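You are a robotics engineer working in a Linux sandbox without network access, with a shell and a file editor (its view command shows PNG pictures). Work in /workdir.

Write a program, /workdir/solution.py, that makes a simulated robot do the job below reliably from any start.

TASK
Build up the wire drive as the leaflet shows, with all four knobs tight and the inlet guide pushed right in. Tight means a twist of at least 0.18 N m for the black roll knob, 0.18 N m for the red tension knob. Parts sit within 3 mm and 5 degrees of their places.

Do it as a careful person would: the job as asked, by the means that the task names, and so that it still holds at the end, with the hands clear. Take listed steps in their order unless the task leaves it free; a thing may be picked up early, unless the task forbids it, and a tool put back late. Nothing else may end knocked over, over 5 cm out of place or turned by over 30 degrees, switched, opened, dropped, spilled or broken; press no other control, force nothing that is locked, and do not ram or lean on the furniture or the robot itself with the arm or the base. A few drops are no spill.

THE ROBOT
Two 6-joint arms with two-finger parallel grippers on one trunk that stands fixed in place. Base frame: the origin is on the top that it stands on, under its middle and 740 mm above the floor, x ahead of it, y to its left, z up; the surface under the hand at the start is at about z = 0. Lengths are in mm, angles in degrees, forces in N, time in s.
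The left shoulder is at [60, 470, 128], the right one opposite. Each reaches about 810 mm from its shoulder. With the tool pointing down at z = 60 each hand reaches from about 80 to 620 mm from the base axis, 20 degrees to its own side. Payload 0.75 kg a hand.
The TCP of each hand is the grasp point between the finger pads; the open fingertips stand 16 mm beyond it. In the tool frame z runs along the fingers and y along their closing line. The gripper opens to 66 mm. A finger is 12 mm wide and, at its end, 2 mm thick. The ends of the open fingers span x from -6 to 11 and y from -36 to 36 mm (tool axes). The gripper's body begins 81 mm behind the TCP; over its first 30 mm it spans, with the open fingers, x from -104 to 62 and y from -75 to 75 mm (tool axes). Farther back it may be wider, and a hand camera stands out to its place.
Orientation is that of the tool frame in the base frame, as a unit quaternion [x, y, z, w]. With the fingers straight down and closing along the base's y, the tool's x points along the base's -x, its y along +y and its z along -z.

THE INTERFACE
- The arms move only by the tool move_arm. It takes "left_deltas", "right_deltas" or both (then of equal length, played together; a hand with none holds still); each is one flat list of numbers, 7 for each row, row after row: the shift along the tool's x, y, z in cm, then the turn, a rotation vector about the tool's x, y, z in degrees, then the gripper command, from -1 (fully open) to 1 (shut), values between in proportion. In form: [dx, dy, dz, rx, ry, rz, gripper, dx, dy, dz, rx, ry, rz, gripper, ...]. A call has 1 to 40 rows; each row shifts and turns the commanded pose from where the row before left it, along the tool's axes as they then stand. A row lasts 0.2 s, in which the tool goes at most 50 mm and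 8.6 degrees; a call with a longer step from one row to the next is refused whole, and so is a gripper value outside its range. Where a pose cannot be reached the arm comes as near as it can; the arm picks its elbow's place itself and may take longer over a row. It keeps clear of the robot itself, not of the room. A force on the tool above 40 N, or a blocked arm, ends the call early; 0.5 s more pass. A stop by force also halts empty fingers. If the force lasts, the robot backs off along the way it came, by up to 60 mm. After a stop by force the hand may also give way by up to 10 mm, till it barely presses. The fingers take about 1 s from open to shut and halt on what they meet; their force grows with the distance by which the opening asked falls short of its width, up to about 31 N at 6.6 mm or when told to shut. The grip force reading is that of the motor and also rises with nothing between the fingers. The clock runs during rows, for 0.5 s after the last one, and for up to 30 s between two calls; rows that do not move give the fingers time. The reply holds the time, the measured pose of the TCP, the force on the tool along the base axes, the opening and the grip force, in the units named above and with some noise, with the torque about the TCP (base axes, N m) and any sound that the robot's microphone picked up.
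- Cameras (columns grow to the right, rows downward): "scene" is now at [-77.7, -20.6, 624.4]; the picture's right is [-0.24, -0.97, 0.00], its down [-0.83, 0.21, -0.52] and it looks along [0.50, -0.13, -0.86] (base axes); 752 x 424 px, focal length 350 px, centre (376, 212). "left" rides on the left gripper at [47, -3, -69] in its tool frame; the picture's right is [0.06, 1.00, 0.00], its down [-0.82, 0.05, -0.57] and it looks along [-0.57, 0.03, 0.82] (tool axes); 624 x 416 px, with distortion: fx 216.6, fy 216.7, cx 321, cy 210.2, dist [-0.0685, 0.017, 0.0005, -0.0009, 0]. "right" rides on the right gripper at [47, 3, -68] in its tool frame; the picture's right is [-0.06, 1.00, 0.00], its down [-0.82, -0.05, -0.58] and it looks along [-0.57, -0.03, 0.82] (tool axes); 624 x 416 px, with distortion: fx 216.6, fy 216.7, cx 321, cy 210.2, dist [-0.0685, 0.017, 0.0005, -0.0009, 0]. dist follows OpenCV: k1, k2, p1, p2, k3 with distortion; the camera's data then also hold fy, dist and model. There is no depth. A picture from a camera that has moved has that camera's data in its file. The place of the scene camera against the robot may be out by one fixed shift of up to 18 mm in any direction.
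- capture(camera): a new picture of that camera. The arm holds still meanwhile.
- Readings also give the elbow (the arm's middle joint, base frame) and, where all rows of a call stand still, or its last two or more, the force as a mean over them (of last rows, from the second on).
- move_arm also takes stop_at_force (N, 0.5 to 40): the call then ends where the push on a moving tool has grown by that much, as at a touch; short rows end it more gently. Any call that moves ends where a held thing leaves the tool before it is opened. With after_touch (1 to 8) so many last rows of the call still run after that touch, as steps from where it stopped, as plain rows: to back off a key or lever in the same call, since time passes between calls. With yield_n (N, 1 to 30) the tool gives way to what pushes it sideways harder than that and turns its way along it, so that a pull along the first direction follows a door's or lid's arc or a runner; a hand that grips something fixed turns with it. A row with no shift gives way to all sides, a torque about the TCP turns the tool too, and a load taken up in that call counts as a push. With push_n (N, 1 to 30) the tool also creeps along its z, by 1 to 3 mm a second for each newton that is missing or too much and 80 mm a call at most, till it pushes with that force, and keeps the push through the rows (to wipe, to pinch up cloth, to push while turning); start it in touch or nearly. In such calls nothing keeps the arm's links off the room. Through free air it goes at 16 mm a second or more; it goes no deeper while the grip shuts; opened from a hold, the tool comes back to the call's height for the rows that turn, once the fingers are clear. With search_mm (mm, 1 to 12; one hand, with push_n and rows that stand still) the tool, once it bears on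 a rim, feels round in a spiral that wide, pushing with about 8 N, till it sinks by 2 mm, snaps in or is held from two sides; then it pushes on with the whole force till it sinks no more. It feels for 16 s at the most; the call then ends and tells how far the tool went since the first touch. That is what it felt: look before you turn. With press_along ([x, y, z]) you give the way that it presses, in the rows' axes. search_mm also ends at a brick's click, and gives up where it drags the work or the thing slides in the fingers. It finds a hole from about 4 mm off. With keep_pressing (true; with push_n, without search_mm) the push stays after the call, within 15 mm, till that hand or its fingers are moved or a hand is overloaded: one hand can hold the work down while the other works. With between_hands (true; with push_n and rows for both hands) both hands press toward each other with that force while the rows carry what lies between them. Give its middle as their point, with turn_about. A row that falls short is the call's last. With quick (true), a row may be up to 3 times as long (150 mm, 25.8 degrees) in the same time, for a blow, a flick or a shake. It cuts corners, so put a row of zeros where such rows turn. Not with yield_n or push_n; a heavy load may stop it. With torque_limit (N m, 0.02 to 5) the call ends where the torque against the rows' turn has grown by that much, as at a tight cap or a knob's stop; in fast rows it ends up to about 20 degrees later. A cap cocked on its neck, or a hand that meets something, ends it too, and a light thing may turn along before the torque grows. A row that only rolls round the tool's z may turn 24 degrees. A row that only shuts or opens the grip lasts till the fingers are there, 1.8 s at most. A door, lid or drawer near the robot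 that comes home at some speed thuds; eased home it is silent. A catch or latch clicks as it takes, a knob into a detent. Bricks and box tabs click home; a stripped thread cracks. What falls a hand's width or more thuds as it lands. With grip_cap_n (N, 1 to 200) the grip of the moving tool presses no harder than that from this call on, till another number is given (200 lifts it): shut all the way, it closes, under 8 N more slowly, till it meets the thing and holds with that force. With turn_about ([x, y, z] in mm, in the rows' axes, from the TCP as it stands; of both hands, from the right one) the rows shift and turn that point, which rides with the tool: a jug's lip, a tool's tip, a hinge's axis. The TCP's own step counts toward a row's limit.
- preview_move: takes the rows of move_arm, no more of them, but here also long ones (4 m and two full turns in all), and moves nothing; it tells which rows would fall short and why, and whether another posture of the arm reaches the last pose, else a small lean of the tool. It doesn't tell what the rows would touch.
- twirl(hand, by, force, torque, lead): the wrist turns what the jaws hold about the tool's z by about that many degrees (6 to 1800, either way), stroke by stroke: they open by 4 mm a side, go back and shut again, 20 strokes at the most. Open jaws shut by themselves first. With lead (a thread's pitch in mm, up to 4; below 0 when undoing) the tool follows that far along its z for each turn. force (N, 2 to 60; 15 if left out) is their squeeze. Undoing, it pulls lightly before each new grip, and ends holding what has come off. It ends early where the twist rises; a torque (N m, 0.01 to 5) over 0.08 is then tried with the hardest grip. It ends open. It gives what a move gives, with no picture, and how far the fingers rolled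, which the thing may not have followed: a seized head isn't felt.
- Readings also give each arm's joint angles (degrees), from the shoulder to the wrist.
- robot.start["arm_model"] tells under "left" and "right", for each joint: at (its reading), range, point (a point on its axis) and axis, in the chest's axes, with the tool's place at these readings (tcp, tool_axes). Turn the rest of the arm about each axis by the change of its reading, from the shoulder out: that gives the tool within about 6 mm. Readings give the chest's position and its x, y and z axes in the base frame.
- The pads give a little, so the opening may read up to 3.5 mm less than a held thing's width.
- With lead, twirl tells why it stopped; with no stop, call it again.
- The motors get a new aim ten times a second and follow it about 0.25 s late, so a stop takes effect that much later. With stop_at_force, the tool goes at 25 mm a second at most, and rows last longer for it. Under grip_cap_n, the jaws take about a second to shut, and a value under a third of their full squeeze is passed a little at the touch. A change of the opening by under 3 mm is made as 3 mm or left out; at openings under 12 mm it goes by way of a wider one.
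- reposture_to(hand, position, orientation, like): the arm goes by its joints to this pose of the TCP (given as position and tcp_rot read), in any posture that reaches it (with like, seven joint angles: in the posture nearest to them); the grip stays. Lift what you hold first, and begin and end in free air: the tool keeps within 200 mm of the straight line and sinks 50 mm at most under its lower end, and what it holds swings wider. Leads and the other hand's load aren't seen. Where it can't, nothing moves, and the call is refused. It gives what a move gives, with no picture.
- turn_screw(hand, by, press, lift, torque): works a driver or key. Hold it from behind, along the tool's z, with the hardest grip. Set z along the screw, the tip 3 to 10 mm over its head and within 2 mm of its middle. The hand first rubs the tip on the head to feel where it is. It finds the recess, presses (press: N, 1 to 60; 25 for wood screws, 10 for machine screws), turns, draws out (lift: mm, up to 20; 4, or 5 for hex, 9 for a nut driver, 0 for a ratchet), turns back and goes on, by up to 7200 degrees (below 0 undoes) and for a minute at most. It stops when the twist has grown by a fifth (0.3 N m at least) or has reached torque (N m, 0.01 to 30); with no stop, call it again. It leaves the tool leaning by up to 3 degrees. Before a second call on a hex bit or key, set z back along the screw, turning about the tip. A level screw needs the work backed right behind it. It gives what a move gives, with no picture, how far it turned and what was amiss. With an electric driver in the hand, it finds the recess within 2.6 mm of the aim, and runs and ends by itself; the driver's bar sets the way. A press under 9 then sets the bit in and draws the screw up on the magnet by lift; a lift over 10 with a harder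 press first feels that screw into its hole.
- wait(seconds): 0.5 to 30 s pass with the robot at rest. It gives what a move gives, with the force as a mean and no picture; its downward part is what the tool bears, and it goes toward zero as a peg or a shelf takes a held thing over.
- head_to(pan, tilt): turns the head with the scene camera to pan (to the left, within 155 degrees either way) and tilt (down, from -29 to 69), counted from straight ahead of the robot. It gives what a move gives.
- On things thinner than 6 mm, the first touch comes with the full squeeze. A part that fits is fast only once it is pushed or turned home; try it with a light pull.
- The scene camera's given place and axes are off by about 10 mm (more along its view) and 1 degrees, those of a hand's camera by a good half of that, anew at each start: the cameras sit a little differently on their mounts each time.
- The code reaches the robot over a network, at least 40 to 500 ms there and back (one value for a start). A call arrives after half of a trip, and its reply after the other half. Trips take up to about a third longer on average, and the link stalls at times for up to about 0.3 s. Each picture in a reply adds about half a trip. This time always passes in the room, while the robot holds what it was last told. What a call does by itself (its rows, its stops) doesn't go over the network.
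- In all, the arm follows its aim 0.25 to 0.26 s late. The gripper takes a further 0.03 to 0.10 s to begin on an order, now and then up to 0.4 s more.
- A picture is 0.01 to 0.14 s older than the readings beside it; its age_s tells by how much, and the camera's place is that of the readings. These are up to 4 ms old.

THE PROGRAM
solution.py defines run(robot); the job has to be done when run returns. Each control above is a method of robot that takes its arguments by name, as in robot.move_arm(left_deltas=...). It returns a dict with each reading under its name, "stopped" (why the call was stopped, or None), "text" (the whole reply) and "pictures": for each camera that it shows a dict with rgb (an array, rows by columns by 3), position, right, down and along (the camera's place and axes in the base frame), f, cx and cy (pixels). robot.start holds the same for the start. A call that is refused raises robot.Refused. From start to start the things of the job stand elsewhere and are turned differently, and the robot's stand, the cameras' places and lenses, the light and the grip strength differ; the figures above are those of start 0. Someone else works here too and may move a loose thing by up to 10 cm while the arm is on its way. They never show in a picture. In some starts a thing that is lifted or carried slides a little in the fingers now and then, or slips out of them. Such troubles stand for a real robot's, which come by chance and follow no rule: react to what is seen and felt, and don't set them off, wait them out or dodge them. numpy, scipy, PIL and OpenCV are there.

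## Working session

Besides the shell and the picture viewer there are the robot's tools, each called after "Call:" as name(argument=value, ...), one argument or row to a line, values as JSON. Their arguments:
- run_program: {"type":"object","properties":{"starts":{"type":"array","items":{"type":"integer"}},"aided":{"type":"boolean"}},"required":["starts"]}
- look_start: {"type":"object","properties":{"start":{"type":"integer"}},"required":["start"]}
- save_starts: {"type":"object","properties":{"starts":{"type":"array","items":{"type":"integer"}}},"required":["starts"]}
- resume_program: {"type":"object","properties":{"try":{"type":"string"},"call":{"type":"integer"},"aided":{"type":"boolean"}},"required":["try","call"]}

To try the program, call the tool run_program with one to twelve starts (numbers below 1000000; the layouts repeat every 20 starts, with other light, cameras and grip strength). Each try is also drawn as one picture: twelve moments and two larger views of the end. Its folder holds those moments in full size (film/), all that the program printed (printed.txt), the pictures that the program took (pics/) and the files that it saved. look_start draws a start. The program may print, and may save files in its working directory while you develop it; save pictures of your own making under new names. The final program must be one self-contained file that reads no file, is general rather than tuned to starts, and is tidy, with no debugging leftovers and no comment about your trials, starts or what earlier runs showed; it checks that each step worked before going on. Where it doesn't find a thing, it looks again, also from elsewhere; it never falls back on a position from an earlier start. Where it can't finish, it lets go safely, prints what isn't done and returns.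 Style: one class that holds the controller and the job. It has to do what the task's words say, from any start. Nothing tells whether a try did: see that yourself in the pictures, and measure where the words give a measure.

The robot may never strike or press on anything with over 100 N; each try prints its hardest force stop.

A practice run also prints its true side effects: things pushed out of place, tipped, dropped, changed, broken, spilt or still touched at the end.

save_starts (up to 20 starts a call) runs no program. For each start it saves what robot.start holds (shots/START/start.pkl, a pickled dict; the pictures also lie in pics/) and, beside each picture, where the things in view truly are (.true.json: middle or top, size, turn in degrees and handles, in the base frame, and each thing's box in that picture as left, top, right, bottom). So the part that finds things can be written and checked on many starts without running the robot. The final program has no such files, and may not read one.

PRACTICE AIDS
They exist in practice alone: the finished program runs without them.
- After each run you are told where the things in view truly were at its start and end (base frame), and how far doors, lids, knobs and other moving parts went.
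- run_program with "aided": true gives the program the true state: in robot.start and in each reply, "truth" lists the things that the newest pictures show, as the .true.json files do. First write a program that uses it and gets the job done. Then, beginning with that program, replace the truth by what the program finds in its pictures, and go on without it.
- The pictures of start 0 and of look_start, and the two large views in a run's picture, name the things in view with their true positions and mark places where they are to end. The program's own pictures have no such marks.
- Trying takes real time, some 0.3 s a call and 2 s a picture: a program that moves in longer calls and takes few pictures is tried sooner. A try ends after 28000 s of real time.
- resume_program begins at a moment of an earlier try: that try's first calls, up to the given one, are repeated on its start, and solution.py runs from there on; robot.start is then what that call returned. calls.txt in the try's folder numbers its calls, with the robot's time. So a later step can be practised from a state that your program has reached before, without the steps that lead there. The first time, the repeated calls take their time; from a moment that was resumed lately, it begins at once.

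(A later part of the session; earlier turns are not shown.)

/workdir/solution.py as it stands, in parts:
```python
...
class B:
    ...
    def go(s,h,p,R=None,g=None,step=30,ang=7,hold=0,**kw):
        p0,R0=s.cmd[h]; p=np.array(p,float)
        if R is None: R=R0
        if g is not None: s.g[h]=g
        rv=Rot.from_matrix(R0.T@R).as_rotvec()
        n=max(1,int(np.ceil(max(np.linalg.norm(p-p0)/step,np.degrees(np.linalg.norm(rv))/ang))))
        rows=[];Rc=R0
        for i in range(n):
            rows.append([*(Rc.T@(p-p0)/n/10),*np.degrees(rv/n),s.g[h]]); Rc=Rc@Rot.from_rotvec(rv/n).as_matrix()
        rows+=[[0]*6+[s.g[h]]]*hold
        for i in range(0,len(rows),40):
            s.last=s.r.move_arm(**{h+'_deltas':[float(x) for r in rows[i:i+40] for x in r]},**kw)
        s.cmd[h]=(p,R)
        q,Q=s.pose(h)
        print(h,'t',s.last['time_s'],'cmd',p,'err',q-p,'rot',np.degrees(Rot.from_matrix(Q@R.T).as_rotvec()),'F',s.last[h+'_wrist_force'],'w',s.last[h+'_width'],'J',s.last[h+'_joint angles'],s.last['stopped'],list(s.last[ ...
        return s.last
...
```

View /workdir/v/a.png

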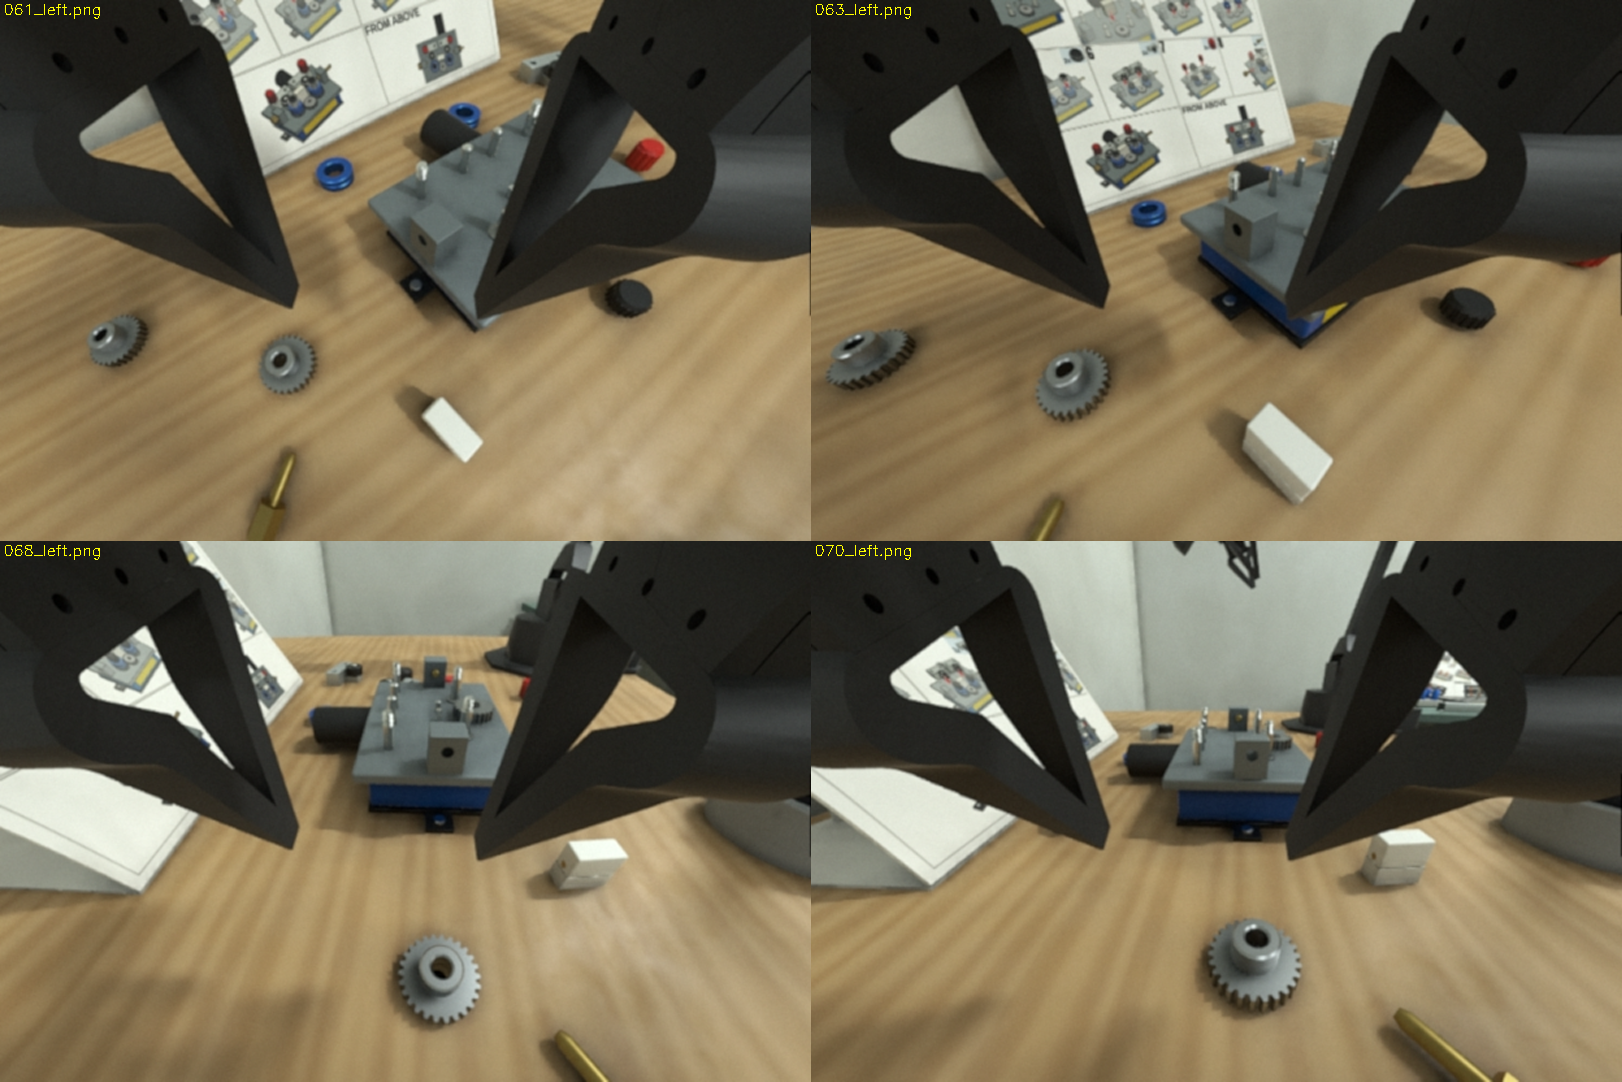

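```bash
cd /workdir; cat > dev/kin.py <<'EOF'
import numpy as np, cv2, json, pickle, time
from scipy.spatial.transform import Rotation as Rot
np.set_printoptions(precision=2, suppress=True, linewidth=200)
DOWN=np.diag([-1.,1,-1])
def Rz(a): c,s=np.cos(np.radians(a)),np.sin(np.radians(a)); return np.array([[c,-s,0],[s,c,0],[0,0,1]])
def Ry(a): c,s=np.cos(np.radians(a)),np.sin(np.radians(a)); return np.array([[c,0,s],[0,1,0],[-s,0,c]])
def Rx(a): c,s=np.cos(np.radians(a)),np.sin(np.radians(a)); return np.array([[1,0,0],[0,c,-s],[0,s,c]])
SIDE={'left':-1,'right':1}
TOOL=np.array([[0,0,1.],[0,1,0],[-1,0,0]])
L1,L2,L3,BEND=305.9,300.0,199.7,11.31
LO=np.array([-175,-104,2,-175,-105,-175.]);HI=np.array([175,70,178,175,126,175.])
def shoulder(h): return np.array([60,-470*SIDE[h],128.])
def fk(h,q):
    s=SIDE[h]; A=Rz(s*q[0])
    e=shoulder(h)+A@Ry(q[1]+BEND)@[0,0,L1]
    Bm=A@Ry(q[1]+q[2]-90); w=e+Bm@[L2,0,0]
    C=Bm@Rx(s*q[3])@Ry(q[4])@Rx(s*q[5])
    return w+C@[L3,0,0], C@TOOL
def ik(h,p,R,near=None):
    s=SIDE[h]; w=np.asarray(p)-R[:,2]*L3-shoulder(h)
    q0=np.degrees(np.arctan2(w[1],w[0])); r=np.hypot(w[0],w[1]); d=np.linalg.norm(w)
    if d>L1+L2-0.5: return None
    a=np.degrees(np.arccos((L1*L1+d*d-L2*L2)/(2*L1*d))); b=np.degrees(np.arccos((L1*L1+L2*L2-d*d)/(2*L1*L2)))
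    q1=90-np.degrees(np.arctan2(w[2],r))-a-BEND; q2=180-b+BEND
    M=(Rz(q0)@Ry(q1+q2-90)).T@R@TOOL.T
    q4=np.degrees(np.arccos(np.clip(M[0,0],-1,1))); q3=np.degrees(np.arctan2(M[1,0],-M[2,0])); q5=np.degrees(np.arctan2(M[0,1],M[0,2]))
    return np.array([s*q0,q1,q2,s*q3,q4,s*q5])
def jac(h,q):
    p,R=fk(h,q); J=np.zeros((6,6))
    for i in range(6):
        d=np.array(q,float); d[i]+=1e-3; p2,R2=fk(h,d)
        J[:3,i]=(p2-p)/1e-3; J[3:,i]=np.degrees(Rot.from_matrix(R2@R.T).as_rotvec())/1e-3
    return J
EOF
cat > dev/lib1.py <<'EOF'
class B:
    def __init__(s,robot):
        s.r=robot; s.last=robot.start; s.cmd={}; s.g={}
        for h in ('left','right'):
            s.cmd[h]=s.pose(h); s.g[h]=-1
        s.log=[]; s.n=0
    def pose(s,h):
        return np.array(s.last[h+'_position'],float), Rot.from_quat(s.last[h+'_tcp_rot']).as_matrix()
    def rec(s,kind,h,**kw):
        s.log.append(dict(kind=kind,h=h,cmd=s.cmd.get(h),r={k:v for k,v in s.last.items() if k not in('pictures','text','arm_model')},**kw))
    def save(s): pickle.dump(s.log,open('log.pkl','wb'))
    def rows(s,h,poses,hold=0,quiet=False,**kw):
        p0,R0=s.cmd[h]; rows=[]
        for p,R in poses:
            q=ik(h,p,R)
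            assert q is not None and (q>LO).all() and (q<HI).all(),(h,p,q)
            rows.append([*(R0.T@(p-p0)/10),*np.degrees(Rot.from_matrix(R0.T@R).as_rotvec()),s.g[h]]); p0,R0=p,R
        rows+=[[0]*6+[s.g[h]]]*hold
        for i in range(0,len(rows),40):
            s.last=s.r.move_arm(**{h+'_deltas':[float(x) for r in rows[i:i+40] for x in r]},**kw)
        s.cmd[h]=(p0,R0); s.rec('move',h)
        if not quiet: s.show(h)
        return s.last
    def show(s,h):
        p,R=s.cmd[h]; q,Q=s.pose(h)
        print(h,'t',s.last['time_s'],'cmd',p,'err',q-p,'dq',ik(h,q,Q)-ik(h,p,R),'F',s.last[h+'_wrist_force'],'w',s.last[h+'_width'],s.last['stopped'] or '')
    def go(s,h,p,R=None,g=None,step=30,ang=7,**kw):
        p0,R0=s.cmd[h]; p=np.array(p,float)
        if R is None: R=R0
        if g is not None: s.g[h]=g
        rv=Rot.from_matrix(R0.T@R).as_rotvec()
        n=max(1,int(np.ceil(max(np.linalg.norm(p-p0)/step,np.degrees(np.linalg.norm(rv))/ang))))
        return s.rows(h,[(p0+(p-p0)*(i+1)/n,R0@Rot.from_rotvec(rv*(i+1)/n).as_matrix()) for i in range(n)],**kw)
    def goj(s,h,p,R,**kw):
        q0=ik(h,*s.cmd[h]); q1=ik(h,np.array(p,float),R)
        if q1 is None or (q1<LO).any() or (q1>HI).any(): print('unreachable',h,p,q1); return None
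        for n in range(1,200):
            P=[fk(h,q0+(q1-q0)*i/n) for i in range(n+1)]
            if all(np.linalg.norm(a[0]-b[0])<35 and np.degrees(Rot.from_matrix(a[1].T@b[1]).magnitude())<8 for a,b in zip(P,P[1:])): break
        return s.rows(h,P[1:],**kw)
    def cap(s,c,**kw):
        r=s.r.capture(camera=c); pic=r['pictures'][c]
        s.rec('pic',c,pic=pic,truth=r.get('truth'),**kw); return pic
    def view(s,h,target,az,el,dist,off=12,**kw):
        c=np.array([47,0,-69.])
        d=Rz(az)@np.array([np.cos(np.radians(el)),0,-np.sin(np.radians(el))])
        R=Rz(az)@Ry(el-55-off)@DOWN
        p=np.array(target)-d*dist-R@c
        if s.goj(h,p,R,hold=2) is None: return None
        return s.cap(h,**kw)
EOF
cat dev/kin.py dev/lib1.py > solution.py; cat >> solution.py <<'EOF'
def run(robot):
    b=B(robot)
    for h in SIDE:
        print(ik(h,*b.pose(h)),robot.start[h+'_joint angles'])
    r=robot.preview_move(right_deltas=[-60,0,0,0,0,0,-1]); print(r)
    r=robot.preview_move(right_deltas=[-1,0,0,0,0,0,-1]); print(r)
    r=robot.reposture_to(hand='left',position=[286,350,245],orientation=[0,1,0,0]); print(r['text']); b.last=r; b.cmd['left']=(np.array([286,350,245.]),DOWN); b.show('left')
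    r=robot.reposture_to(hand='right',position=[320,-70,180],orientation=[0,1,0,0]); b.last=r; b.cmd['right']=(np.array([320,-70,180.]),DOWN); b.show('right')
    h='right'
    for k in range(3):
        b.last=robot.wait(seconds=2); b.show(h)
    q0=ik(h,*b.cmd[h])
    for j in range(6):
        print('joint',j)
        for d in (0.3,0.6,0.9,1.2,1.5,2.5,2.2,1.9,1.6,1.3,1.0,0.5,0,-1,0):
            q=q0.copy(); q[j]+=d*(1 if j<3 else 1.5)
            b.rows(h,[fk(h,q)],hold=2)
    b.save()
EOF
```

```text
(no output)
```

Call:
run_program(
  starts=[0],
)

```text
start 0: the program ran to its end; ended at 124 s after 97 calls; force stops 0; side effects: none; picture: runs/004_start0/film.png
truly, at the start (base frame, mm): centre guide middle [194.0, 51.0, 17.0], turned -174.0 degrees; inlet guide middle [227.0, 163.0, 8.0], turned 127.0 degrees; drive gear middle [297.0, 121.0, 12.0], turned 83.0 degrees; blue feed roll middle [435.0, -188.0, 7.0], turned 120.0 degrees; pressure arm middle [340.0, -267.0, 14.0], turned 73.0 degrees; drive gear middle [402.0, 235.0, 12.0], turned -21.0 degrees; blue feed roll middle [448.0, -11.0, 7.0], turned 177.0 degrees; pressure arm middle [431.0, -351.0, 14.0], turned -103.0 degrees; black roll knob middle [175.0, -125.0, 10.0], turned -13.0 degrees; red tension knob middle [257.0, -285.0, 14.0], turned -173.0 degrees; black roll knob middle [331.0, -354.0, 10.0], turned -91.0 degrees; red tension knob middle [136.0, -279.0, 14.0], turned -172.0 degrees; wire drive leaflet middle [603.0, -126.0, 133.0], turned -89.0 degrees
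truly, at the end (base frame, mm): centre guide middle [194.0, 51.0, 17.0], turned -174.0 degrees; inlet guide middle [227.0, 163.0, 8.0], turned 127.0 degrees; drive gear middle [297.0, 121.0, 12.0], turned 83.0 degrees; blue feed roll middle [435.0, -188.0, 7.0], turned 120.0 degrees; pressure arm middle [340.0, -267.0, 14.0], turned 73.0 degrees; drive gear middle [402.0, 235.0, 12.0], turned -21.0 degrees; blue feed roll middle [448.0, -11.0, 7.0], turned 177.0 degrees; pressure arm middle [431.0, -351.0, 14.0], turned -103.0 degrees; black roll knob middle [175.0, -125.0, 10.0], turned -13.0 degrees; red tension knob middle [257.0, -285.0, 14.0], turned -173.0 degrees; black roll knob middle [331.0, -354.0, 10.0], turned -91.0 degrees; red tension knob middle [136.0, -279.0, 14.0], turned -172.0 degrees; wire drive leaflet middle [603.0, -126.0, 133.0], turned -89.0 degrees
 66.1 
right t 99.9 cmd [317.15 -74.38 180.07] err [-1.65 -1.72 -9.07] dq [0.01 0.84 0.44 0.1  0.43 0.13] F [-2.4, -3.7, -1.3] w 66.1 
right t 101.1 cmd [318.58 -72.19 180.02] err [-1.28 -2.01 -8.72] dq [-0.02  0.85  0.35  0.03  0.54  0.21] F [-2.2, -2.3, -1.5] w 66.1 
right t 102.4 cmd [320. -70. 180.] err [-1.3 -1.  -8.9] dq [0.04 0.77 0.48 0.05 0.15 0.27] F [0.3, 1.1, -0.1] w 66.1 
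right t 103.6 cmd [322.85 -65.62 180.07] err [-0.85 -0.88 -9.27] dq [0.   0.86 0.39 0.06 0.16 0.23] F [1.5, 3.1, 0.9] w 66.1 
right t 104.8 cmd [320. -70. 180.] err [-0.1  0.6 -9.2] dq [ 0.04  0.77  0.53  0.01 -0.47  0.27] F [1.3, 2.8, 0.6] w 66.1 
joint 5
right t 106.1 cmd [320. -70. 180.] err [-0.1  0.6 -9.3] dq [ 0.07  0.85  0.42 -0.05 -0.35 -0.15] F [0.2, 0.2, 1.1] w 66.1 
right t 107.3 cmd [320. -70. 180.] err [-0.2  0.4 -9.4] dq [ 0.03  0.85  0.44  0.05 -0.31 -0.19] F [2.4, 3.0, 1.8] w 66.1 
right t 108.6 cmd [320. -70. 180.] err [-0.2  0.3 -9.5] dq [ 0.06  0.78  0.57 -0.04 -0.43 -0.03] F [1.1, 2.0, -0.3] w 66.1 
right t 109.8 cmd [320. -70. 180.] err [-0.2  0.2 -9.6] dq [ 0.07  0.84  0.5  -0.1  -0.32 -0.01] F [2.7, 3.4, 1.5] w 66.1 
right t 111.0 cmd [320. -70. 180.] err [-0.2  0.1 -9.7] dq [ 0.03  0.87  0.47  0.   -0.26 -0.05] F [1.7, 2.8, 1.3] w 66.1 
right t 112.3 cmd [320. -70. 180.] err [-0.4 -0.3 -9.7] dq [ 0.04  0.85  0.51 -0.04 -0.18  0.07] F [-0.9, -2.1, -1.7] w 66.1 
right t 113.5 cmd [320. -70. 180.] err [-0.5 -0.1 -8.3] dq [ 0.06  0.87  0.21 -0.05  0.1   0.2 ] F [-3.5, -4.6, -2.1] w 66.1 
right t 114.8 cmd [320. -70. 180.] err [-0.5 -0.1 -8.3] dq [ 0.09  0.95  0.08 -0.11  0.25  0.56] F [-0.7, -1.3, -0.5] w 66.1 
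right t 116.0 cmd [320. -70. 180.] err [-0.8  0.1 -8.3] dq [ 0.11  0.87  0.2  -0.05  0.1   0.34] F [2.0, 1.7, 1.8] w 66.1 
right t 117.2 cmd [320. -70. 180.] err [-0.7 -0.  -8.3] dq [ 0.09  0.86  0.22 -0.06  0.1   0.32] F [0.6, 0.5, 0.2] w 66.1 
right t 118.5 cmd [320. -70. 180.] err [-0.7 -0.2 -8.4] dq [ 0.08  0.82  0.3  -0.06  0.06  0.42] F [0.6, 1.4, 0.3] w 66.1 
right t 119.7 cmd [320. -70. 180.] err [-0.6 -0.3 -8.4] dq [ 0.14  0.85  0.26 -0.23  0.1   0.42] F [1.2, 2.2, 0.5] w 66.1 
right t 121.0 cmd [320. -70. 180.] err [-0.5 -0.3 -8.4] dq [ 0.13  0.86  0.25 -0.24  0.11  0.24] F [-2.5, -2.9, -2.3] w 66.1 
right t 122.2 cmd [320. -70. 180.] err [-1.3 -0.5 -8.6] dq [0.08 0.87 0.27 0.03 0.26 0.21] F [-2.7, -3.5, -2.1] w 66.1 
right t 123.5 cmd [320. -70. 180.] err [-0.8  0.1 -8.8] dq [ 0.06  0.84  0.34  0.08 -0.04 -0.17] F [2.4, 4.4, 2.3] w 66.1
```

```bash
cd /workdir; ls runs/004*; cat runs/004_start0/printed.txt | cut -c1-900 | sed 's/right t//; s/cmd \[[^]]*\]//' | grep -v '^right_\|^chest\|^head' | awk 'NR<=75'
```

```text
calls.txt
film
film.png
log.pkl
pics
printed.txt
solution.py
[ 62.53  31.54  40.43  -0.02 109.05  62.18] [62.5, 31.7, 0.0, 40.2, 0.0, 109.1, 62.2]
[ 36.49 -11.36  90.93  -0.03 101.16  36.37] [36.5, -11.3, 0.0, 90.9, 0.0, 101.2, 36.3]
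{'stopped': None, 'text': 'right hand would fall short: row 1 (row 1: joint 5 at its end (1 is at the shoulder); short by 382.0 mm and 0.0 degrees; no clear posture reaches the last pose from here)', 'right hand would fall short': 'row 1 (row 1: joint 5 at its end (1 is at the shoulder); short by 382.0 mm and 0.0 degrees; no clear posture reaches the last pose from here)', 'pictures': {}}
{'stopped': None, 'text': 'every row is in reach', 'every row is in reach': '', 'pictures': {}}
time_s: 2.4
left_position: [286.9, 348.6, 240.7]
left_tcp_rot: [0.001, 1.0, 0.004, -0.008]
left_wrist_force: [4.7, -3.2, 3.2]
left_moment: [0.09, 0.13, 0.0]
left_width: 66.1
left_grasp_force: 0.0
left_joint angles: [28.1, -18.5, 0.0, 106.8, 0.1, 92.8, 28.0]
left_elbow: [26.0, 488.4, 431.1]
left t 2.4  err [ 0.9 -1.4 -4.3] dq [0.16 0.91 0.04 0.03 0.07 0.05] F [4.7, -3.2, 3.2] w 66.1 
 3.9  err [-2.3 -2.9 -7.1] dq [ 0.02  0.28  0.93  0.04  0.19 -0.32] F [-3.5, -5.8, -1.3] w 66.1 
 6.6  err [-1.9 -2.4 -7. ] dq [ 0.06  0.37  0.75 -0.05  0.21 -0.29] F [-4.0, -4.1, -0.7] w 66.1 
 9.2  err [-1.8 -2.2 -6.9] dq [ 0.06  0.42  0.65 -0.05  0.26 -0.28] F [-2.8, -3.8, -0.9] w 66.1 
 11.8  err [-1.5 -2.  -6.8] dq [ 0.02  0.42  0.63  0.01  0.18 -0.33] F [-2.8, -3.8, -0.7] w 66.1 
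joint 0
 13.1  err [-0.8  -1.66 -7.  ] dq [ 0.01  0.53  0.51 -0.08  0.14  0.19] F [-2.8, -3.7, 0.2] w 66.1 
 14.3  err [-1.3 -0.9 -7.1] dq [ 0.1   0.61  0.39 -0.07  0.18  0.25] F [-4.1, -7.0, -2.0] w 66.1 
 15.6  err [-1.18 -1.13 -7.  ] dq [ 0.08  0.58  0.42 -0.07  0.18  0.29] F [-2.2, -3.8, -1.1] w 66.1 
 16.8  err [-0.87 -1.06 -6.8 ] dq [ 0.09  0.59  0.37 -0.16  0.16  0.26] F [-1.2, -3.0, 0.5] w 66.1 
 18.1  err [-0.74 -0.97 -7.1 ] dq [ 0.08  0.62  0.38 -0.16  0.12  0.32] F [0.4, 1.1, 1.7] w 66.1 
 19.3  err [-1.   -0.66 -7.1 ] dq [0.06 0.62 0.37 0.01 0.09 0.27] F [-0.1, 0.2, 1.6] w 66.1 
 20.5  err [-2.85  0.61 -7.3 ] dq [ 0.37  0.61  0.43 -0.09 -0.02  0.16] F [1.2, 3.1, 1.7] w 66.1 
 21.8  err [-1.59 -0.2  -7.5 ] dq [0.15 0.64 0.42 0.   0.02 0.1 ] F [1.3, -0.1, 1.2] w 66.1 
 23.0  err [-2.63  0.4  -7.8 ] dq [ 0.3   0.63  0.48 -0.   -0.04  0.06] F [0.4, 0.0, -0.1] w 66.1 
 24.2  err [-1.86  0.   -7.7 ] dq [ 0.19  0.65  0.44 -0.01 -0.01  0.  ] F [-1.2, -0.2, -0.5] w 66.1 
 25.5  err [-2.18  0.32 -7.6 ] dq [ 0.31  0.7   0.35 -0.17  0.07 -0.06] F [1.0, -0.3, 1.0] w 66.1 
 26.7  err [-1.9   0.05 -8.2 ] dq [ 0.27  0.67  0.5  -0.17 -0.06  0.19] F [1.6, 2.6, 2.4] w 66.1 
 28.0  err [-0.6 -1.4 -8.8] dq [-0.04  0.66  0.64  0.01 -0.06 -0.15] F [1.0, 1.2, 0.7] w 66.1 
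 29.2  err [-1.54 -1.1  -8.8 ] dq [ 0.08  0.59  0.74  0.   -0.1  -0.12] F [0.2, 1.2, 1.2] w 66.1 
 30.4  err [ 0.1 -2.2 -8.7] dq [-0.13  0.67  0.61 -0.05  0.06  0.1 ] F [-4.4, -5.1, -2.6] w 66.1 
joint 1
 31.7  err [-0.04 -2.32 -6.2 ] dq [-0.13  0.39  0.58 -0.05  0.07  0.1 ] F [-0.5, -1.8, 1.2] w 66.1 
 32.9  err [-0.58 -2.53 -5.7 ] dq [-0.12  0.3   0.63  0.02  0.13  0.11] F [-3.7, -4.0, -1.8] w 66.1 
 34.2  err [-0.41 -2.24 -3.4 ] dq [-0.14  0.05  0.57  0.08  0.03  0.09] F [0.1, -1.2, 1.6] w 66.1 
 35.4  err [-0.14 -1.13 -3.2 ] dq [-0.13  0.12  0.43  0.18 -0.13  0.09] F [-0.4, -1.4, 1.1] w 66.1 
 36.6  err [-0.25 -1.4  -7.19] dq [-0.1   0.45  0.66  0.09 -0.23  0.12] F [-3.8, -5.3, -0.9] w 66.1 
 37.9  err [-0.39 -1.62 -3.74] dq [-0.09  0.12  0.54  0.07 -0.11  0.02] F [-1.1, -0.1, 1.5] w 66.1 
 39.1  err [-0.5  -1.78 -6.35] dq [-0.11  0.46  0.5   0.1   0.05  0.01] F [-2.0, -4.1, -1.0] w 66.1 
 40.4  err [-0.4  -1.63 -8.85] dq [-0.11  0.76  0.5   0.1   0.05  0.01] F [1.8, 1.2, 0.4] w 66.1 
 41.6  err [ -0.29  -1.46 -11.46] dq [-0.11  1.06  0.51  0.1   0.03  0.01] F [1.8, 3.3, 0.8] w 66.1 
 42.9  err [ -0.18  -1.29 -13.86] dq [-0.07  1.31  0.57  0.   -0.04  0.05] F [0.8, -0.4, -2.2] w 66.1 
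 44.1  err [ -0.35  -1.2  -16.07] dq [-0.11  1.52  0.66  0.16 -0.07  0.  ] F [2.9, 3.9, -0.3] w 66.1 
 45.3  err [  0.46  -0.37 -17.93] dq [-0.14  1.84  0.5   0.15 -0.14 -0.02] F [3.4, 6.0, 0.5] w 66.1 
 46.6  err [  0.3  -0.6 -18.1] dq [-0.09  1.76  0.66  0.06 -0.2   0.13] F [4.0, 5.7, -0.4] w 66.1 
 47.8  err [  0.33  -0.08 -19.62] dq [-0.1   1.99  0.59  0.14 -0.12  0.13] F [1.4, 1.1, -3.3] w 66.1 
 49.0  err [ -0.3  -0.7 -11.1] dq [-0.08  1.01  0.51  0.15 -0.07  0.15] F [1.9, 3.1, 1.6] w 66.1 
joint 2
 50.3  err [ 0.27  0.07 -9.53] dq [-0.08  0.99  0.24  0.14 -0.08  0.15] F [0.4, 2.2, 0.4] w 66.1 
 51.5  err [ -0.06  -0.55 -10.87] dq [-0.07  1.02  0.47  0.09 -0.12  0.16] F [4.0, 5.1, 1.6] w 66.1 
 52.8  err [  0.31  -0.17 -10.31] dq [-0.09  1.03  0.35  0.12 -0.15  0.13] F [2.3, 4.5, 0.6] w 66.1 
 54.0  err [ -0.31  -1.18 -11.86] dq [-0.07  0.95  0.78  0.06 -0.29  0.15] F [3.7, 5.8, 0.7] w 66.1 
 55.2  err [  0.17  -0.58 -10.31] dq [-0.06  0.96  0.48  0.   -0.2   0.17] F [2.4, 3.7, 0.5] w 66.1 
 56.5  err [ -0.45  -0.94 -11.7 ] dq [-0.01  0.93  0.81 -0.01 -0.42  0.22] F [2.4, 5.2, 1.8] w 66.1 
 57.7  err [ -1.05  -1.86 -13.13] dq [-0.01  0.93  1.09 -0.01 -0.4   0.22] F [-1.5, -2.4, -2.2] w 66.1 
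 59.0  err [ -1.04  -1.97 -10.66] dq [-0.03  0.89  0.66  0.01  0.1   0.2 ] F [-1.0, -2.9, -2.0] w 66.1 
 60.2  err [ -1.63  -2.18 -11.9 ] dq [-0.08  0.92  0.86  0.23  0.05  0.15] F [-0.5, -1.2, -0.8] w 66.1 
 61.5  err [-0.92 -1.28 -9.54] dq [-0.03  0.88  0.45  0.1   0.16  0.19] F [-2.1, -2.8, -1.7] w 66.1 
 62.7  err [-1.   -1.37 -9.29] dq [-0.04  0.88  0.4   0.13  0.26  0.18] F [-2.3, -2.8, -1.5] w 66.1 
 63.9  err [ -0.65  -1.85 -11.39] dq [-0.04  0.93  0.72 -0.04  0.01  0.19] F [-1.1, -1.7, -1.7] w 66.1 
 65.2  err [ -0.8  -1.8 -10.3] dq [-0.07  0.81  0.68  0.08  0.06  0.27] F [-2.3, -1.8, -0.8] w 66.1 
 66.4  err [ -0.65  -1.75 -11.67] dq [-0.04  0.9   0.79 -0.02 -0.02  0.3 ] F [-1.6, -3.2, -1.6] w 66.1 
 67.7  err [ 0.1 -0.3 -7.9] dq [-0.04  0.95 -0.01  0.02  0.29  0.19] F [-0.3, -1.0, -0.9] w 66.1 
joint 3
 68.9  err [ 0.32 -0.45 -9.71] dq [-0.05  0.95  0.34 -0.02 -0.06 -0.05] F [2.7, 4.0, 0.9] w 66.1 
 70.1  err [ 0.63 -0.51 -9.62] dq [-0.03  0.93  0.37 -0.16 -0.12 -0.04] F [2.0, 4.2, 2.3] w 66.1 
 71.4  err [  0.74  -0.66 -10.86] dq [-0.04  0.91  0.62 -0.19 -0.37 -0.05] F [0.5, 2.0, -0.5] w 66.1 
 72.6  err [  0.76  -0.72 -10.8 ] dq [-0.03  0.9   0.63 -0.23 -0.37 -0.04] F [2.6, 3.4, 2.3] w 66.1 
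 73.8  err [  0.87  -1.07 -10.85] dq [-0.01  0.79  0.81 -0.36 -0.51 -0.03] F [0.7, -0.9, -0.2] w 66.1 
 75.1  err [ 0.95 -0.92 -8.93] dq [-0.04  0.88  0.29 -0.27 -0.   -0.05] F [-4.5, -5.2, -2.2] w 66.1 
 76.3  err [-0.26 -0.06 -8.73] dq [-0.05  0.9   0.25  0.18  0.02 -0.06] F [-0.8, -1.2, -0.7] w 66.1 
 77.6  err [-0.07 -0.01 -8.75] dq [ 0.02  0.91  0.22 -0.04  0.01  0.02] F [2.5, 3.7, 2.8] w 66.1 
```

```bash
cd /workdir; cat dev/kin.py dev/lib1.py > solution.py; cat >> solution.py <<'EOF'
def run(robot):
    b=B(robot)
    r=robot.reposture_to(hand='left',position=[286,350,245],orientation=[0,1,0,0]); b.last=r; b.cmd['left']=(np.array([286,350,245.]),DOWN)
    r=robot.reposture_to(hand='right',position=[320,-70,180],orientation=[0,1,0,0]); b.last=r; b.cmd['right']=(np.array([320,-70,180.]),DOWN); b.show('right')
    h='right'
    print('zero rows')
    for k in range(12): b.rows(h,[],hold=1)
    print('waits')
    for k in range(8):
        b.last=robot.wait(seconds=0.5); b.show(h)
    print('left moves')
    for k in range(5):
        b.go('left',b.cmd['left'][0]+[1,0,0],quiet=True); b.show(h)
    for name,d in (('down',[0,0,-1.5]),('x',[1,0,0]),('y',[0,1,0]),('up',[0,0,1.5])):
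        print(name)
        for k in range(14): b.go(h,b.cmd[h][0]+d)
    b.save()
    print('END'+' '*3000)
EOF
```

```text
(no output)
```

Call:
run_program(
  starts=[1],
)

```text
start 1: the program ran to its end; ended at 85 s after 83 calls; force stops 0; side effects: none; picture: runs/005_start1/film.png
truly, at the start (base frame, mm): centre guide middle [122.0, 147.0, 17.0], turned 84.0 degrees; inlet guide middle [271.0, 155.0, 8.0], turned 75.0 degrees; drive gear middle [430.0, 232.0, 12.0], turned 82.0 degrees; blue feed roll middle [438.0, -135.0, 7.0], turned 7.0 degrees; pressure arm middle [573.0, -322.0, 14.0], turned -5.0 degrees; drive gear middle [442.0, 347.0, 12.0], turned 94.0 degrees; blue feed roll middle [357.0, 276.0, 7.0], turned 7.0 degrees; pressure arm middle [145.0, -169.0, 14.0], turned -109.0 degrees; black roll knob middle [241.0, -92.0, 10.0], turned -90.0 degrees; red tension knob middle [284.0, -243.0, 14.0], turned -93.0 degrees; black roll knob middle [356.0, -183.0, 10.0], turned -116.0 degrees; red tension knob middle [382.0, -237.0, 14.0], turned -147.0 degrees; wire drive leaflet middle [604.0, 3.0, 133.0], turned -88.0 degrees
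truly, at the end (base frame, mm): centre guide middle [122.0, 147.0, 17.0], turned 84.0 degrees; inlet guide middle [271.0, 155.0, 8.0], turned 75.0 degrees; drive gear middle [430.0, 232.0, 12.0], turned 82.0 degrees; blue feed roll middle [438.0, -135.0, 7.0], turned 7.0 degrees; pressure arm middle [573.0, -322.0, 14.0], turned -5.0 degrees; drive gear middle [442.0, 347.0, 12.0], turned 94.0 degrees; blue feed roll middle [357.0, 276.0, 7.0], turned 7.0 degrees; pressure arm middle [145.0, -169.0, 14.0], turned -109.0 degrees; black roll knob middle [241.0, -92.0, 10.0], turned -90.0 degrees; red tension knob middle [284.0, -243.0, 14.0], turned -93.0 degrees; black roll knob middle [356.0, -183.0, 10.0], turned -116.0 degrees; red tension knob middle [382.0, -237.0, 14.0], turned -147.0 degrees; wire drive leaflet middle [604.0, 3.0, 133.0], turned -88.0 degrees
```

```bash
cd /workdir; cat runs/005_start1/printed.txt | cut -c1-200 | sed 's/right t//; s/cmd \[[^]]*\]//; s/w 66.*//; s/  */ /g'
```

```text
 2.8 err [-3.1 -2.3 -6.3] dq [ 0.14 0.29 0.75 0.04 0.36 -0.43] F [-3.7, -5.5, -1.1] w 65.9 
zero rows
 3.8 err [-2.8 -2. -6.2] dq [ 0.13 0.39 0.58 0.05 0.43 -0.33] F [-4.7, -5.8, -1.3] w 65.9 
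 4.7 err [-2.7 -1.9 -6.2] dq [ 0.14 0.29 0.73 0.01 0.22 -0.32] F [-3.5, -5.9, -1.5] w 65.9 
 5.7 err [-2.6 -1.8 -6.1] dq [ 0.14 0.32 0.66 0.01 0.26 -0.32] F [-3.5, -4.3, -1.1] w 65.9 
 6.6 err [-2.4 -1.8 -6.1] dq [ 0.12 0.35 0.62 0.01 0.27 -0.34] F [-3.0, -4.4, -1.6] w 65.9 
 7.6 err [-2.3 -1.7 -6.1] dq [ 0.12 0.38 0.57 0.01 0.29 -0.34] F [-2.3, -4.1, -0.7] w 65.9 
 8.6 err [-2.2 -1.6 -6.1] dq [ 0.11 0.41 0.52 0.01 0.31 -0.35] F [-2.7, -4.3, -0.7] w 65.9 
 9.6 err [-2.1 -1.5 -6.1] dq [ 0.11 0.44 0.47 0.01 0.33 -0.35] F [-1.9, -2.7, -0.5] w 65.9 
 10.5 err [-2. -1.5 -6.1] dq [ 0.1 0.45 0.45 0.01 0.34 -0.36] F [-2.5, -3.1, 0.4] w 65.9 
 11.5 err [-2. -1.4 -6.2] dq [ 0.11 0.47 0.44 0.01 0.33 -0.35] F [-2.1, -3.7, -0.9] w 65.9 
 12.4 err [-1.9 -1.4 -6.2] dq [ 0.1 0.49 0.42 0.01 0.34 -0.36] F [-2.2, -4.3, 0.5] w 65.9 
 13.4 err [-1.9 -1.4 -6.2] dq [ 0.13 0.44 0.5 -0.08 0.24 -0.21] F [-3.0, -3.9, -1.4] w 65.9 
 14.4 err [-1.9 -1.3 -6.3] dq [ 0.14 0.46 0.48 -0.08 0.24 -0.2 ] F [-1.8, -3.2, -1.7] w 65.9 
waits
 15.7 err [-1.8 -1.3 -6.3] dq [ 0.13 0.47 0.46 -0.08 0.24 -0.21] F [-3.6, -2.7, -0.2] w 65.9 
 17.0 err [-1.7 -1.2 -6.4] dq [ 0.13 0.5 0.43 -0.08 0.24 -0.22] F [-1.9, -2.6, -0.3] w 65.9 
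 18.2 err [-1.6 -1.1 -6.4] dq [ 0.12 0.53 0.38 -0.08 0.26 -0.22] F [-2.8, -3.1, 0.2] w 65.9 
 19.5 err [-1.6 -1. -6.5] dq [ 0.13 0.55 0.37 -0.08 0.26 -0.21] F [-2.0, -2.8, -0.4] w 65.9 
 20.8 err [-1.5 -1. -6.6] dq [ 0.09 0.49 0.49 -0.02 0.1 -0.25] F [-1.6, -2.5, 1.0] w 65.9 
 22.0 err [-1.4 -0.9 -6.7] dq [ 0.09 0.52 0.46 -0.02 0.1 -0.25] F [-1.3, -2.3, 0.1] w 65.9 
 23.3 err [-1.4 -0.9 -6.7] dq [ 0.09 0.52 0.46 -0.02 0.1 -0.25] F [-1.2, -1.3, -0.6] w 65.9 
 24.6 err [-1.4 -0.7 -6.9] dq [ 0.1 0.56 0.43 -0.02 0.09 -0.24] F [-1.5, -2.1, 0.4] w 65.9 
left moves
 25.6 err [-1.4 -0.7 -7. ] dq [ 0.1 0.56 0.45 -0.02 0.07 -0.24] F [-2.8, -2.4, -0.1] w 65.9 
 26.5 err [-1.4 -0.7 -7. ] dq [ 0.1 0.56 0.45 -0.02 0.07 -0.24] F [-1.2, -2.0, -0.1] w 65.9 
 27.5 err [-1.3 -0.6 -7.1] dq [ 0.1 0.59 0.42 -0.02 0.07 -0.24] F [-1.2, -1.9, -0.3] w 65.9 
 28.5 err [-1.3 -0.6 -7.1] dq [ 0.1 0.59 0.42 -0.02 0.07 -0.24] F [-0.5, -1.3, 0.0] w 65.9 
 29.4 err [-1.3 -0.6 -7.2] dq [ 0.1 0.59 0.44 -0.02 0.05 -0.24] F [-0.7, -0.7, -0.6] w 65.9 
down
 30.4 err [-1. -0.2 -5.8] dq [ 0.07 0.63 0.11 0.04 0.25 -0.27] F [0.9, 1.8, 1.2] w 65.9 
 31.4 err [-1.1 -0.3 -5.7] dq [ 0.07 0.6 0.13 0.04 0.25 -0.27] F [1.5, 3.0, 1.7] w 65.9 
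 32.3 err [-1. -0.1 -5.7] dq [ 0.08 0.66 0.04 0.04 0.28 -0.27] F [1.9, 2.3, 2.7] w 65.9 
 33.3 err [-0.8 -0.1 -6. ] dq [ 0.06 0.69 0.05 0.04 0.24 -0.29] F [1.3, 1.5, 1.8] w 65.9 
 34.2 err [-0.8 -0.3 -6.3] dq [ 0.04 0.66 0.16 0.04 0.17 -0.3 ] F [1.1, 1.9, 2.7] w 65.9 
 35.2 err [-1.1 -0.4 -6.6] dq [ 0.09 0.68 0.18 -0.02 0.22 -0.25] F [0.9, 2.2, 2.1] w 65.9 
 36.2 err [-1.1 -0.8 -6.1] dq [ 0.07 0.61 0.2 -0.02 0.27 -0.28] F [1.7, 2.9, 3.3] w 65.9 
 37.2 err [-1.2 -0.7 -6.1] dq [ 0.08 0.62 0.18 -0.02 0.28 -0.14] F [-0.3, 0.0, 1.5] w 65.9 
 38.2 err [-0.5 -0.2 -5.6] dq [ 0.02 0.72 -0.08 0.04 0.34 -0.21] F [1.9, 2.0, 1.9] w 65.9 
 39.2 err [-0.9 -0.2 -5.9] dq [ 0.06 0.68 0.04 0.04 0.26 -0.17] F [1.6, 3.1, 2.0] w 65.9 
 40.1 err [-0.9 -0.6 -6.2] dq [ 0.06 0.69 0.09 -0.02 0.3 -0.17] F [1.3, 2.7, 1.8] w 65.9 
 41.1 err [-0.4 -0.6 -5.5] dq [-0.02 0.67 -0.02 0.04 0.33 -0.25] F [1.1, 2.2, 1.6] w 65.9 
 42.1 err [-0.8 -1.1 -5.9] dq [ 0.02 0.61 0.15 -0.02 0.31 -0.21] F [0.8, 0.5, 0.7] w 65.9 
 43.0 err [-0.3 -0.8 -5. ] dq [ 0. 0.6 0.01 -0.05 0.32 -0.22] F [0.6, 1.2, 2.1] w 65.9 
x
 44.1 err [-1.3 -0.8 -5.2] dq [ 0.1 0.48 0.23 -0.05 0.21 -0.12] F [-0.2, -1.5, 0.7] w 65.9 
 45.0 err [-2.3 -0.9 -5.3] dq [ 0.16 0.39 0.39 0.04 0.2 -0.08] F [-1.4, -2.2, -0.1] w 65.9 
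 46.0 err [-2.7 -1.2 -5.4] dq [0.18 0.29 0.58 0.04 0.12 0.06] F [-2.8, -4.7, -0.9] w 65.9 
 47.0 err [-2.7 -1.7 -6. ] dq [ 0.14 0.2 0.83 0.04 -0.05 0.14] F [-3.8, -5.7, -2.4] w 65.9 
 48.1 err [-2.5 -1.8 -6.1] dq [ 0.12 0.21 0.84 0.04 -0.06 0.11] F [-3.4, -5.2, -1.3] w 65.9 
 49.1 err [-2.3 -1.4 -6.2] dq [ 0.12 0.31 0.7 0.04 -0.02 0.12] F [-4.0, -5.7, -1.2] w 65.9 
 50.1 err [-2. -1.6 -5.8] dq [0.08 0.3 0.63 0.03 0.05 0.08] F [-4.0, -6.1, -1.1] w 65.9 
 51.1 err [-1.9 -1.5 -5.6] dq [0.08 0.33 0.55 0.03 0.11 0.07] F [-3.1, -6.5, -1.7] w 65.9 
 52.0 err [-2.3 -1.4 -6.4] dq [ 0.15 0.38 0.62 -0.03 0.08 0.15] F [-4.0, -5.7, -1.4] w 65.9 
 53.0 err [-2.9 -1.1 -6.1] dq [ 0.23 0.36 0.6 -0.03 0.12 0.23] F [-3.6, -5.4, -1.2] w 65.9 
 54.0 err [-2.4 -1.4 -6.2] dq [ 0.16 0.36 0.61 -0.04 0.11 0.16] F [-4.2, -6.5, -1.3] w 65.9 
 55.0 err [-2.4 -1.6 -6.1] dq [ 0.15 0.32 0.65 -0.04 0.11 0.15] F [-3.3, -3.9, -1.8] w 65.9 
 56.0 err [-2.8 -1.5 -6.4] dq [ 0.19 0.29 0.76 -0.04 0.03 0.19] F [-3.4, -5.1, -1.1] w 65.9 
 57.0 err [-2.3 -1.6 -7.2] dq [0.1 0.4 0.74 0.05 0.01 0.09] F [-3.9, -5.9, -0.5] w 65.9 
y
 57.9 err [-1.7 -1.9 -7. ] dq [ 0.03 0.29 0.88 0.02 -0.18 0.03] F [-3.4, -5.1, -2.0] w 65.9 
 58.9 err [-1. -1.6 -6.8] dq [-0.02 0.43 0.61 0.02 -0.05 -0.02] F [-3.9, -5.7, -2.5] w 65.9 
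 59.9 err [-0.6 -2.1 -6.6] dq [-0.09 0.38 0.65 0.02 -0.04 -0.09] F [-3.7, -6.5, -2.2] w 65.9 
 60.9 err [-0.5 -2.8 -7.4] dq [-0.12 0.35 0.86 -0.04 -0.12 -0.12] F [-4.2, -6.6, -1.3] w 65.9 
 61.9 err [-0.3 -2.7 -6.7] dq [-0.16 0.3 0.79 0.02 -0.11 -0.16] F [-4.2, -5.9, -2.0] w 65.9 
 62.9 err [-0.2 -2.5 -6.7] dq [-0.15 0.35 0.71 0.02 -0.08 -0.16] F [-4.3, -5.9, -2.1] w 65.9 
 63.9 err [-0.1 -2.2 -6.8] dq [-0.14 0.42 0.61 0.02 -0.05 -0.15] F [-3.8, -7.0, -2.1] w 65.9 
 64.9 err [-0.1 -3. -6.8] dq [-0.2 0.27 0.87 0.03 -0.15 -0.2 ] F [-4.1, -6.7, -2.0] w 65.9 
 65.9 err [ 0.2 -3.2 -6.6] dq [-0.21 0.34 0.71 -0.04 0.03 -0.21] F [-3.8, -7.1, -1.5] w 65.9 
 66.9 err [ 0.1 -2.9 -6.9] dq [-0.18 0.38 0.69 -0.04 0. -0.18] F [-3.9, -7.2, -2.1] w 65.9 
 67.9 err [-0.7 -2.7 -7. ] dq [-0.09 0.32 0.82 -0.03 -0.06 -0.09] F [-3.1, -5.7, -1.1] w 65.9 
 68.9 err [ 0.1 -2.5 -6.8] dq [-0.18 0.38 0.68 0.03 -0.07 -0.18] F [-4.4, -6.2, -2.3] w 65.9 
 69.8 err [-0.1 -2.3 -6.6] dq [-0.15 0.39 0.62 0.03 -0.03 -0.15] F [-3.9, -5.8, -1.6] w 65.9 
 70.8 err [ 0. -2.5 -6.4] dq [-0.15 0.44 0.5 -0.03 0.14 -0.15] F [-3.9, -6.7, -1.5] w 65.9 
up
 71.8 err [-0.1 -2.6 -7.8] dq [-0.14 0.41 0.82 -0.03 -0.15 -0.26] F [-2.2, -3.8, -0.8] w 65.9 
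 72.7 err [ 0.2 -2.2 -7.9] dq [-0.15 0.52 0.65 -0.03 -0.09 -0.26] F [-4.2, -6.7, -0.9] w 65.9 
 73.7 err [ 0.5 -1.8 -7.7] dq [-0.18 0.55 0.56 0.03 -0.13 -0.29] F [-4.0, -6.8, -2.1] w 65.9 
 74.7 err [ 0.2 -2.3 -8.2] dq [-0.17 0.62 0.54 -0. 0.07 -0.28] F [-4.5, -6.3, -2.3] w 65.9 
 75.8 err [ 0.1 -2. -8.4] dq [-0.16 0.58 0.65 0.06 -0.09 -0.28] F [-4.3, -6.3, -1.8] w 65.9 
 76.7 err [-0.2 -2.3 -9.7] dq [-0.13 0.55 0.94 0. -0.26 -0.24] F [-3.6, -5.0, -1.8] w 65.9 
 77.7 err [ -0.4 -2.6 -10.1] dq [-0.14 0.59 0.96 0.03 -0.15 -0.25] F [-3.9, -4.5, -1.6] w 65.9 
 78.6 err [-0.4 -2.3 -9.7] dq [-0.15 0.56 0.93 0.1 -0.19 -0.26] F [-3.7, -4.4, -1.9] w 65.9 
 79.6 err [ -0.4 -2.5 -10.6] dq [-0.13 0.59 1.05 0.03 -0.25 -0.25] F [-2.5, -5.0, -1.9] w 65.9 
 80.5 err [-0.1 -1.9 -8.9] dq [-0.14 0.53 0.83 0.06 -0.21 -0.25] F [-3.8, -4.6, -1.3] w 65.9 
 81.5 err [-0.4 -2.3 -9.1] dq [-0.11 0.48 0.95 0. -0.19 -0.22] F [-3.9, -5.5, -1.9] w 65.9 
 82.5 err [ 0. -2. -7.5] dq [-0.15 0.52 0.59 0.06 0.04 -0.27] F [-3.4, -6.2, -2.5] w 65.9 
 83.5 err [-0.1 -2. -8.1] dq [-0.12 0.57 0.61 0. 0.06 -0.23] F [-3.8, -6.3, -2.5] w 65.9 
 84.5 err [ 0. -1.8 -7.4] dq [-0.14 0.54 0.52 0.06 0.08 -0.25] F [-5.0, -6.7, -1.6] w 65.9 
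END 
```

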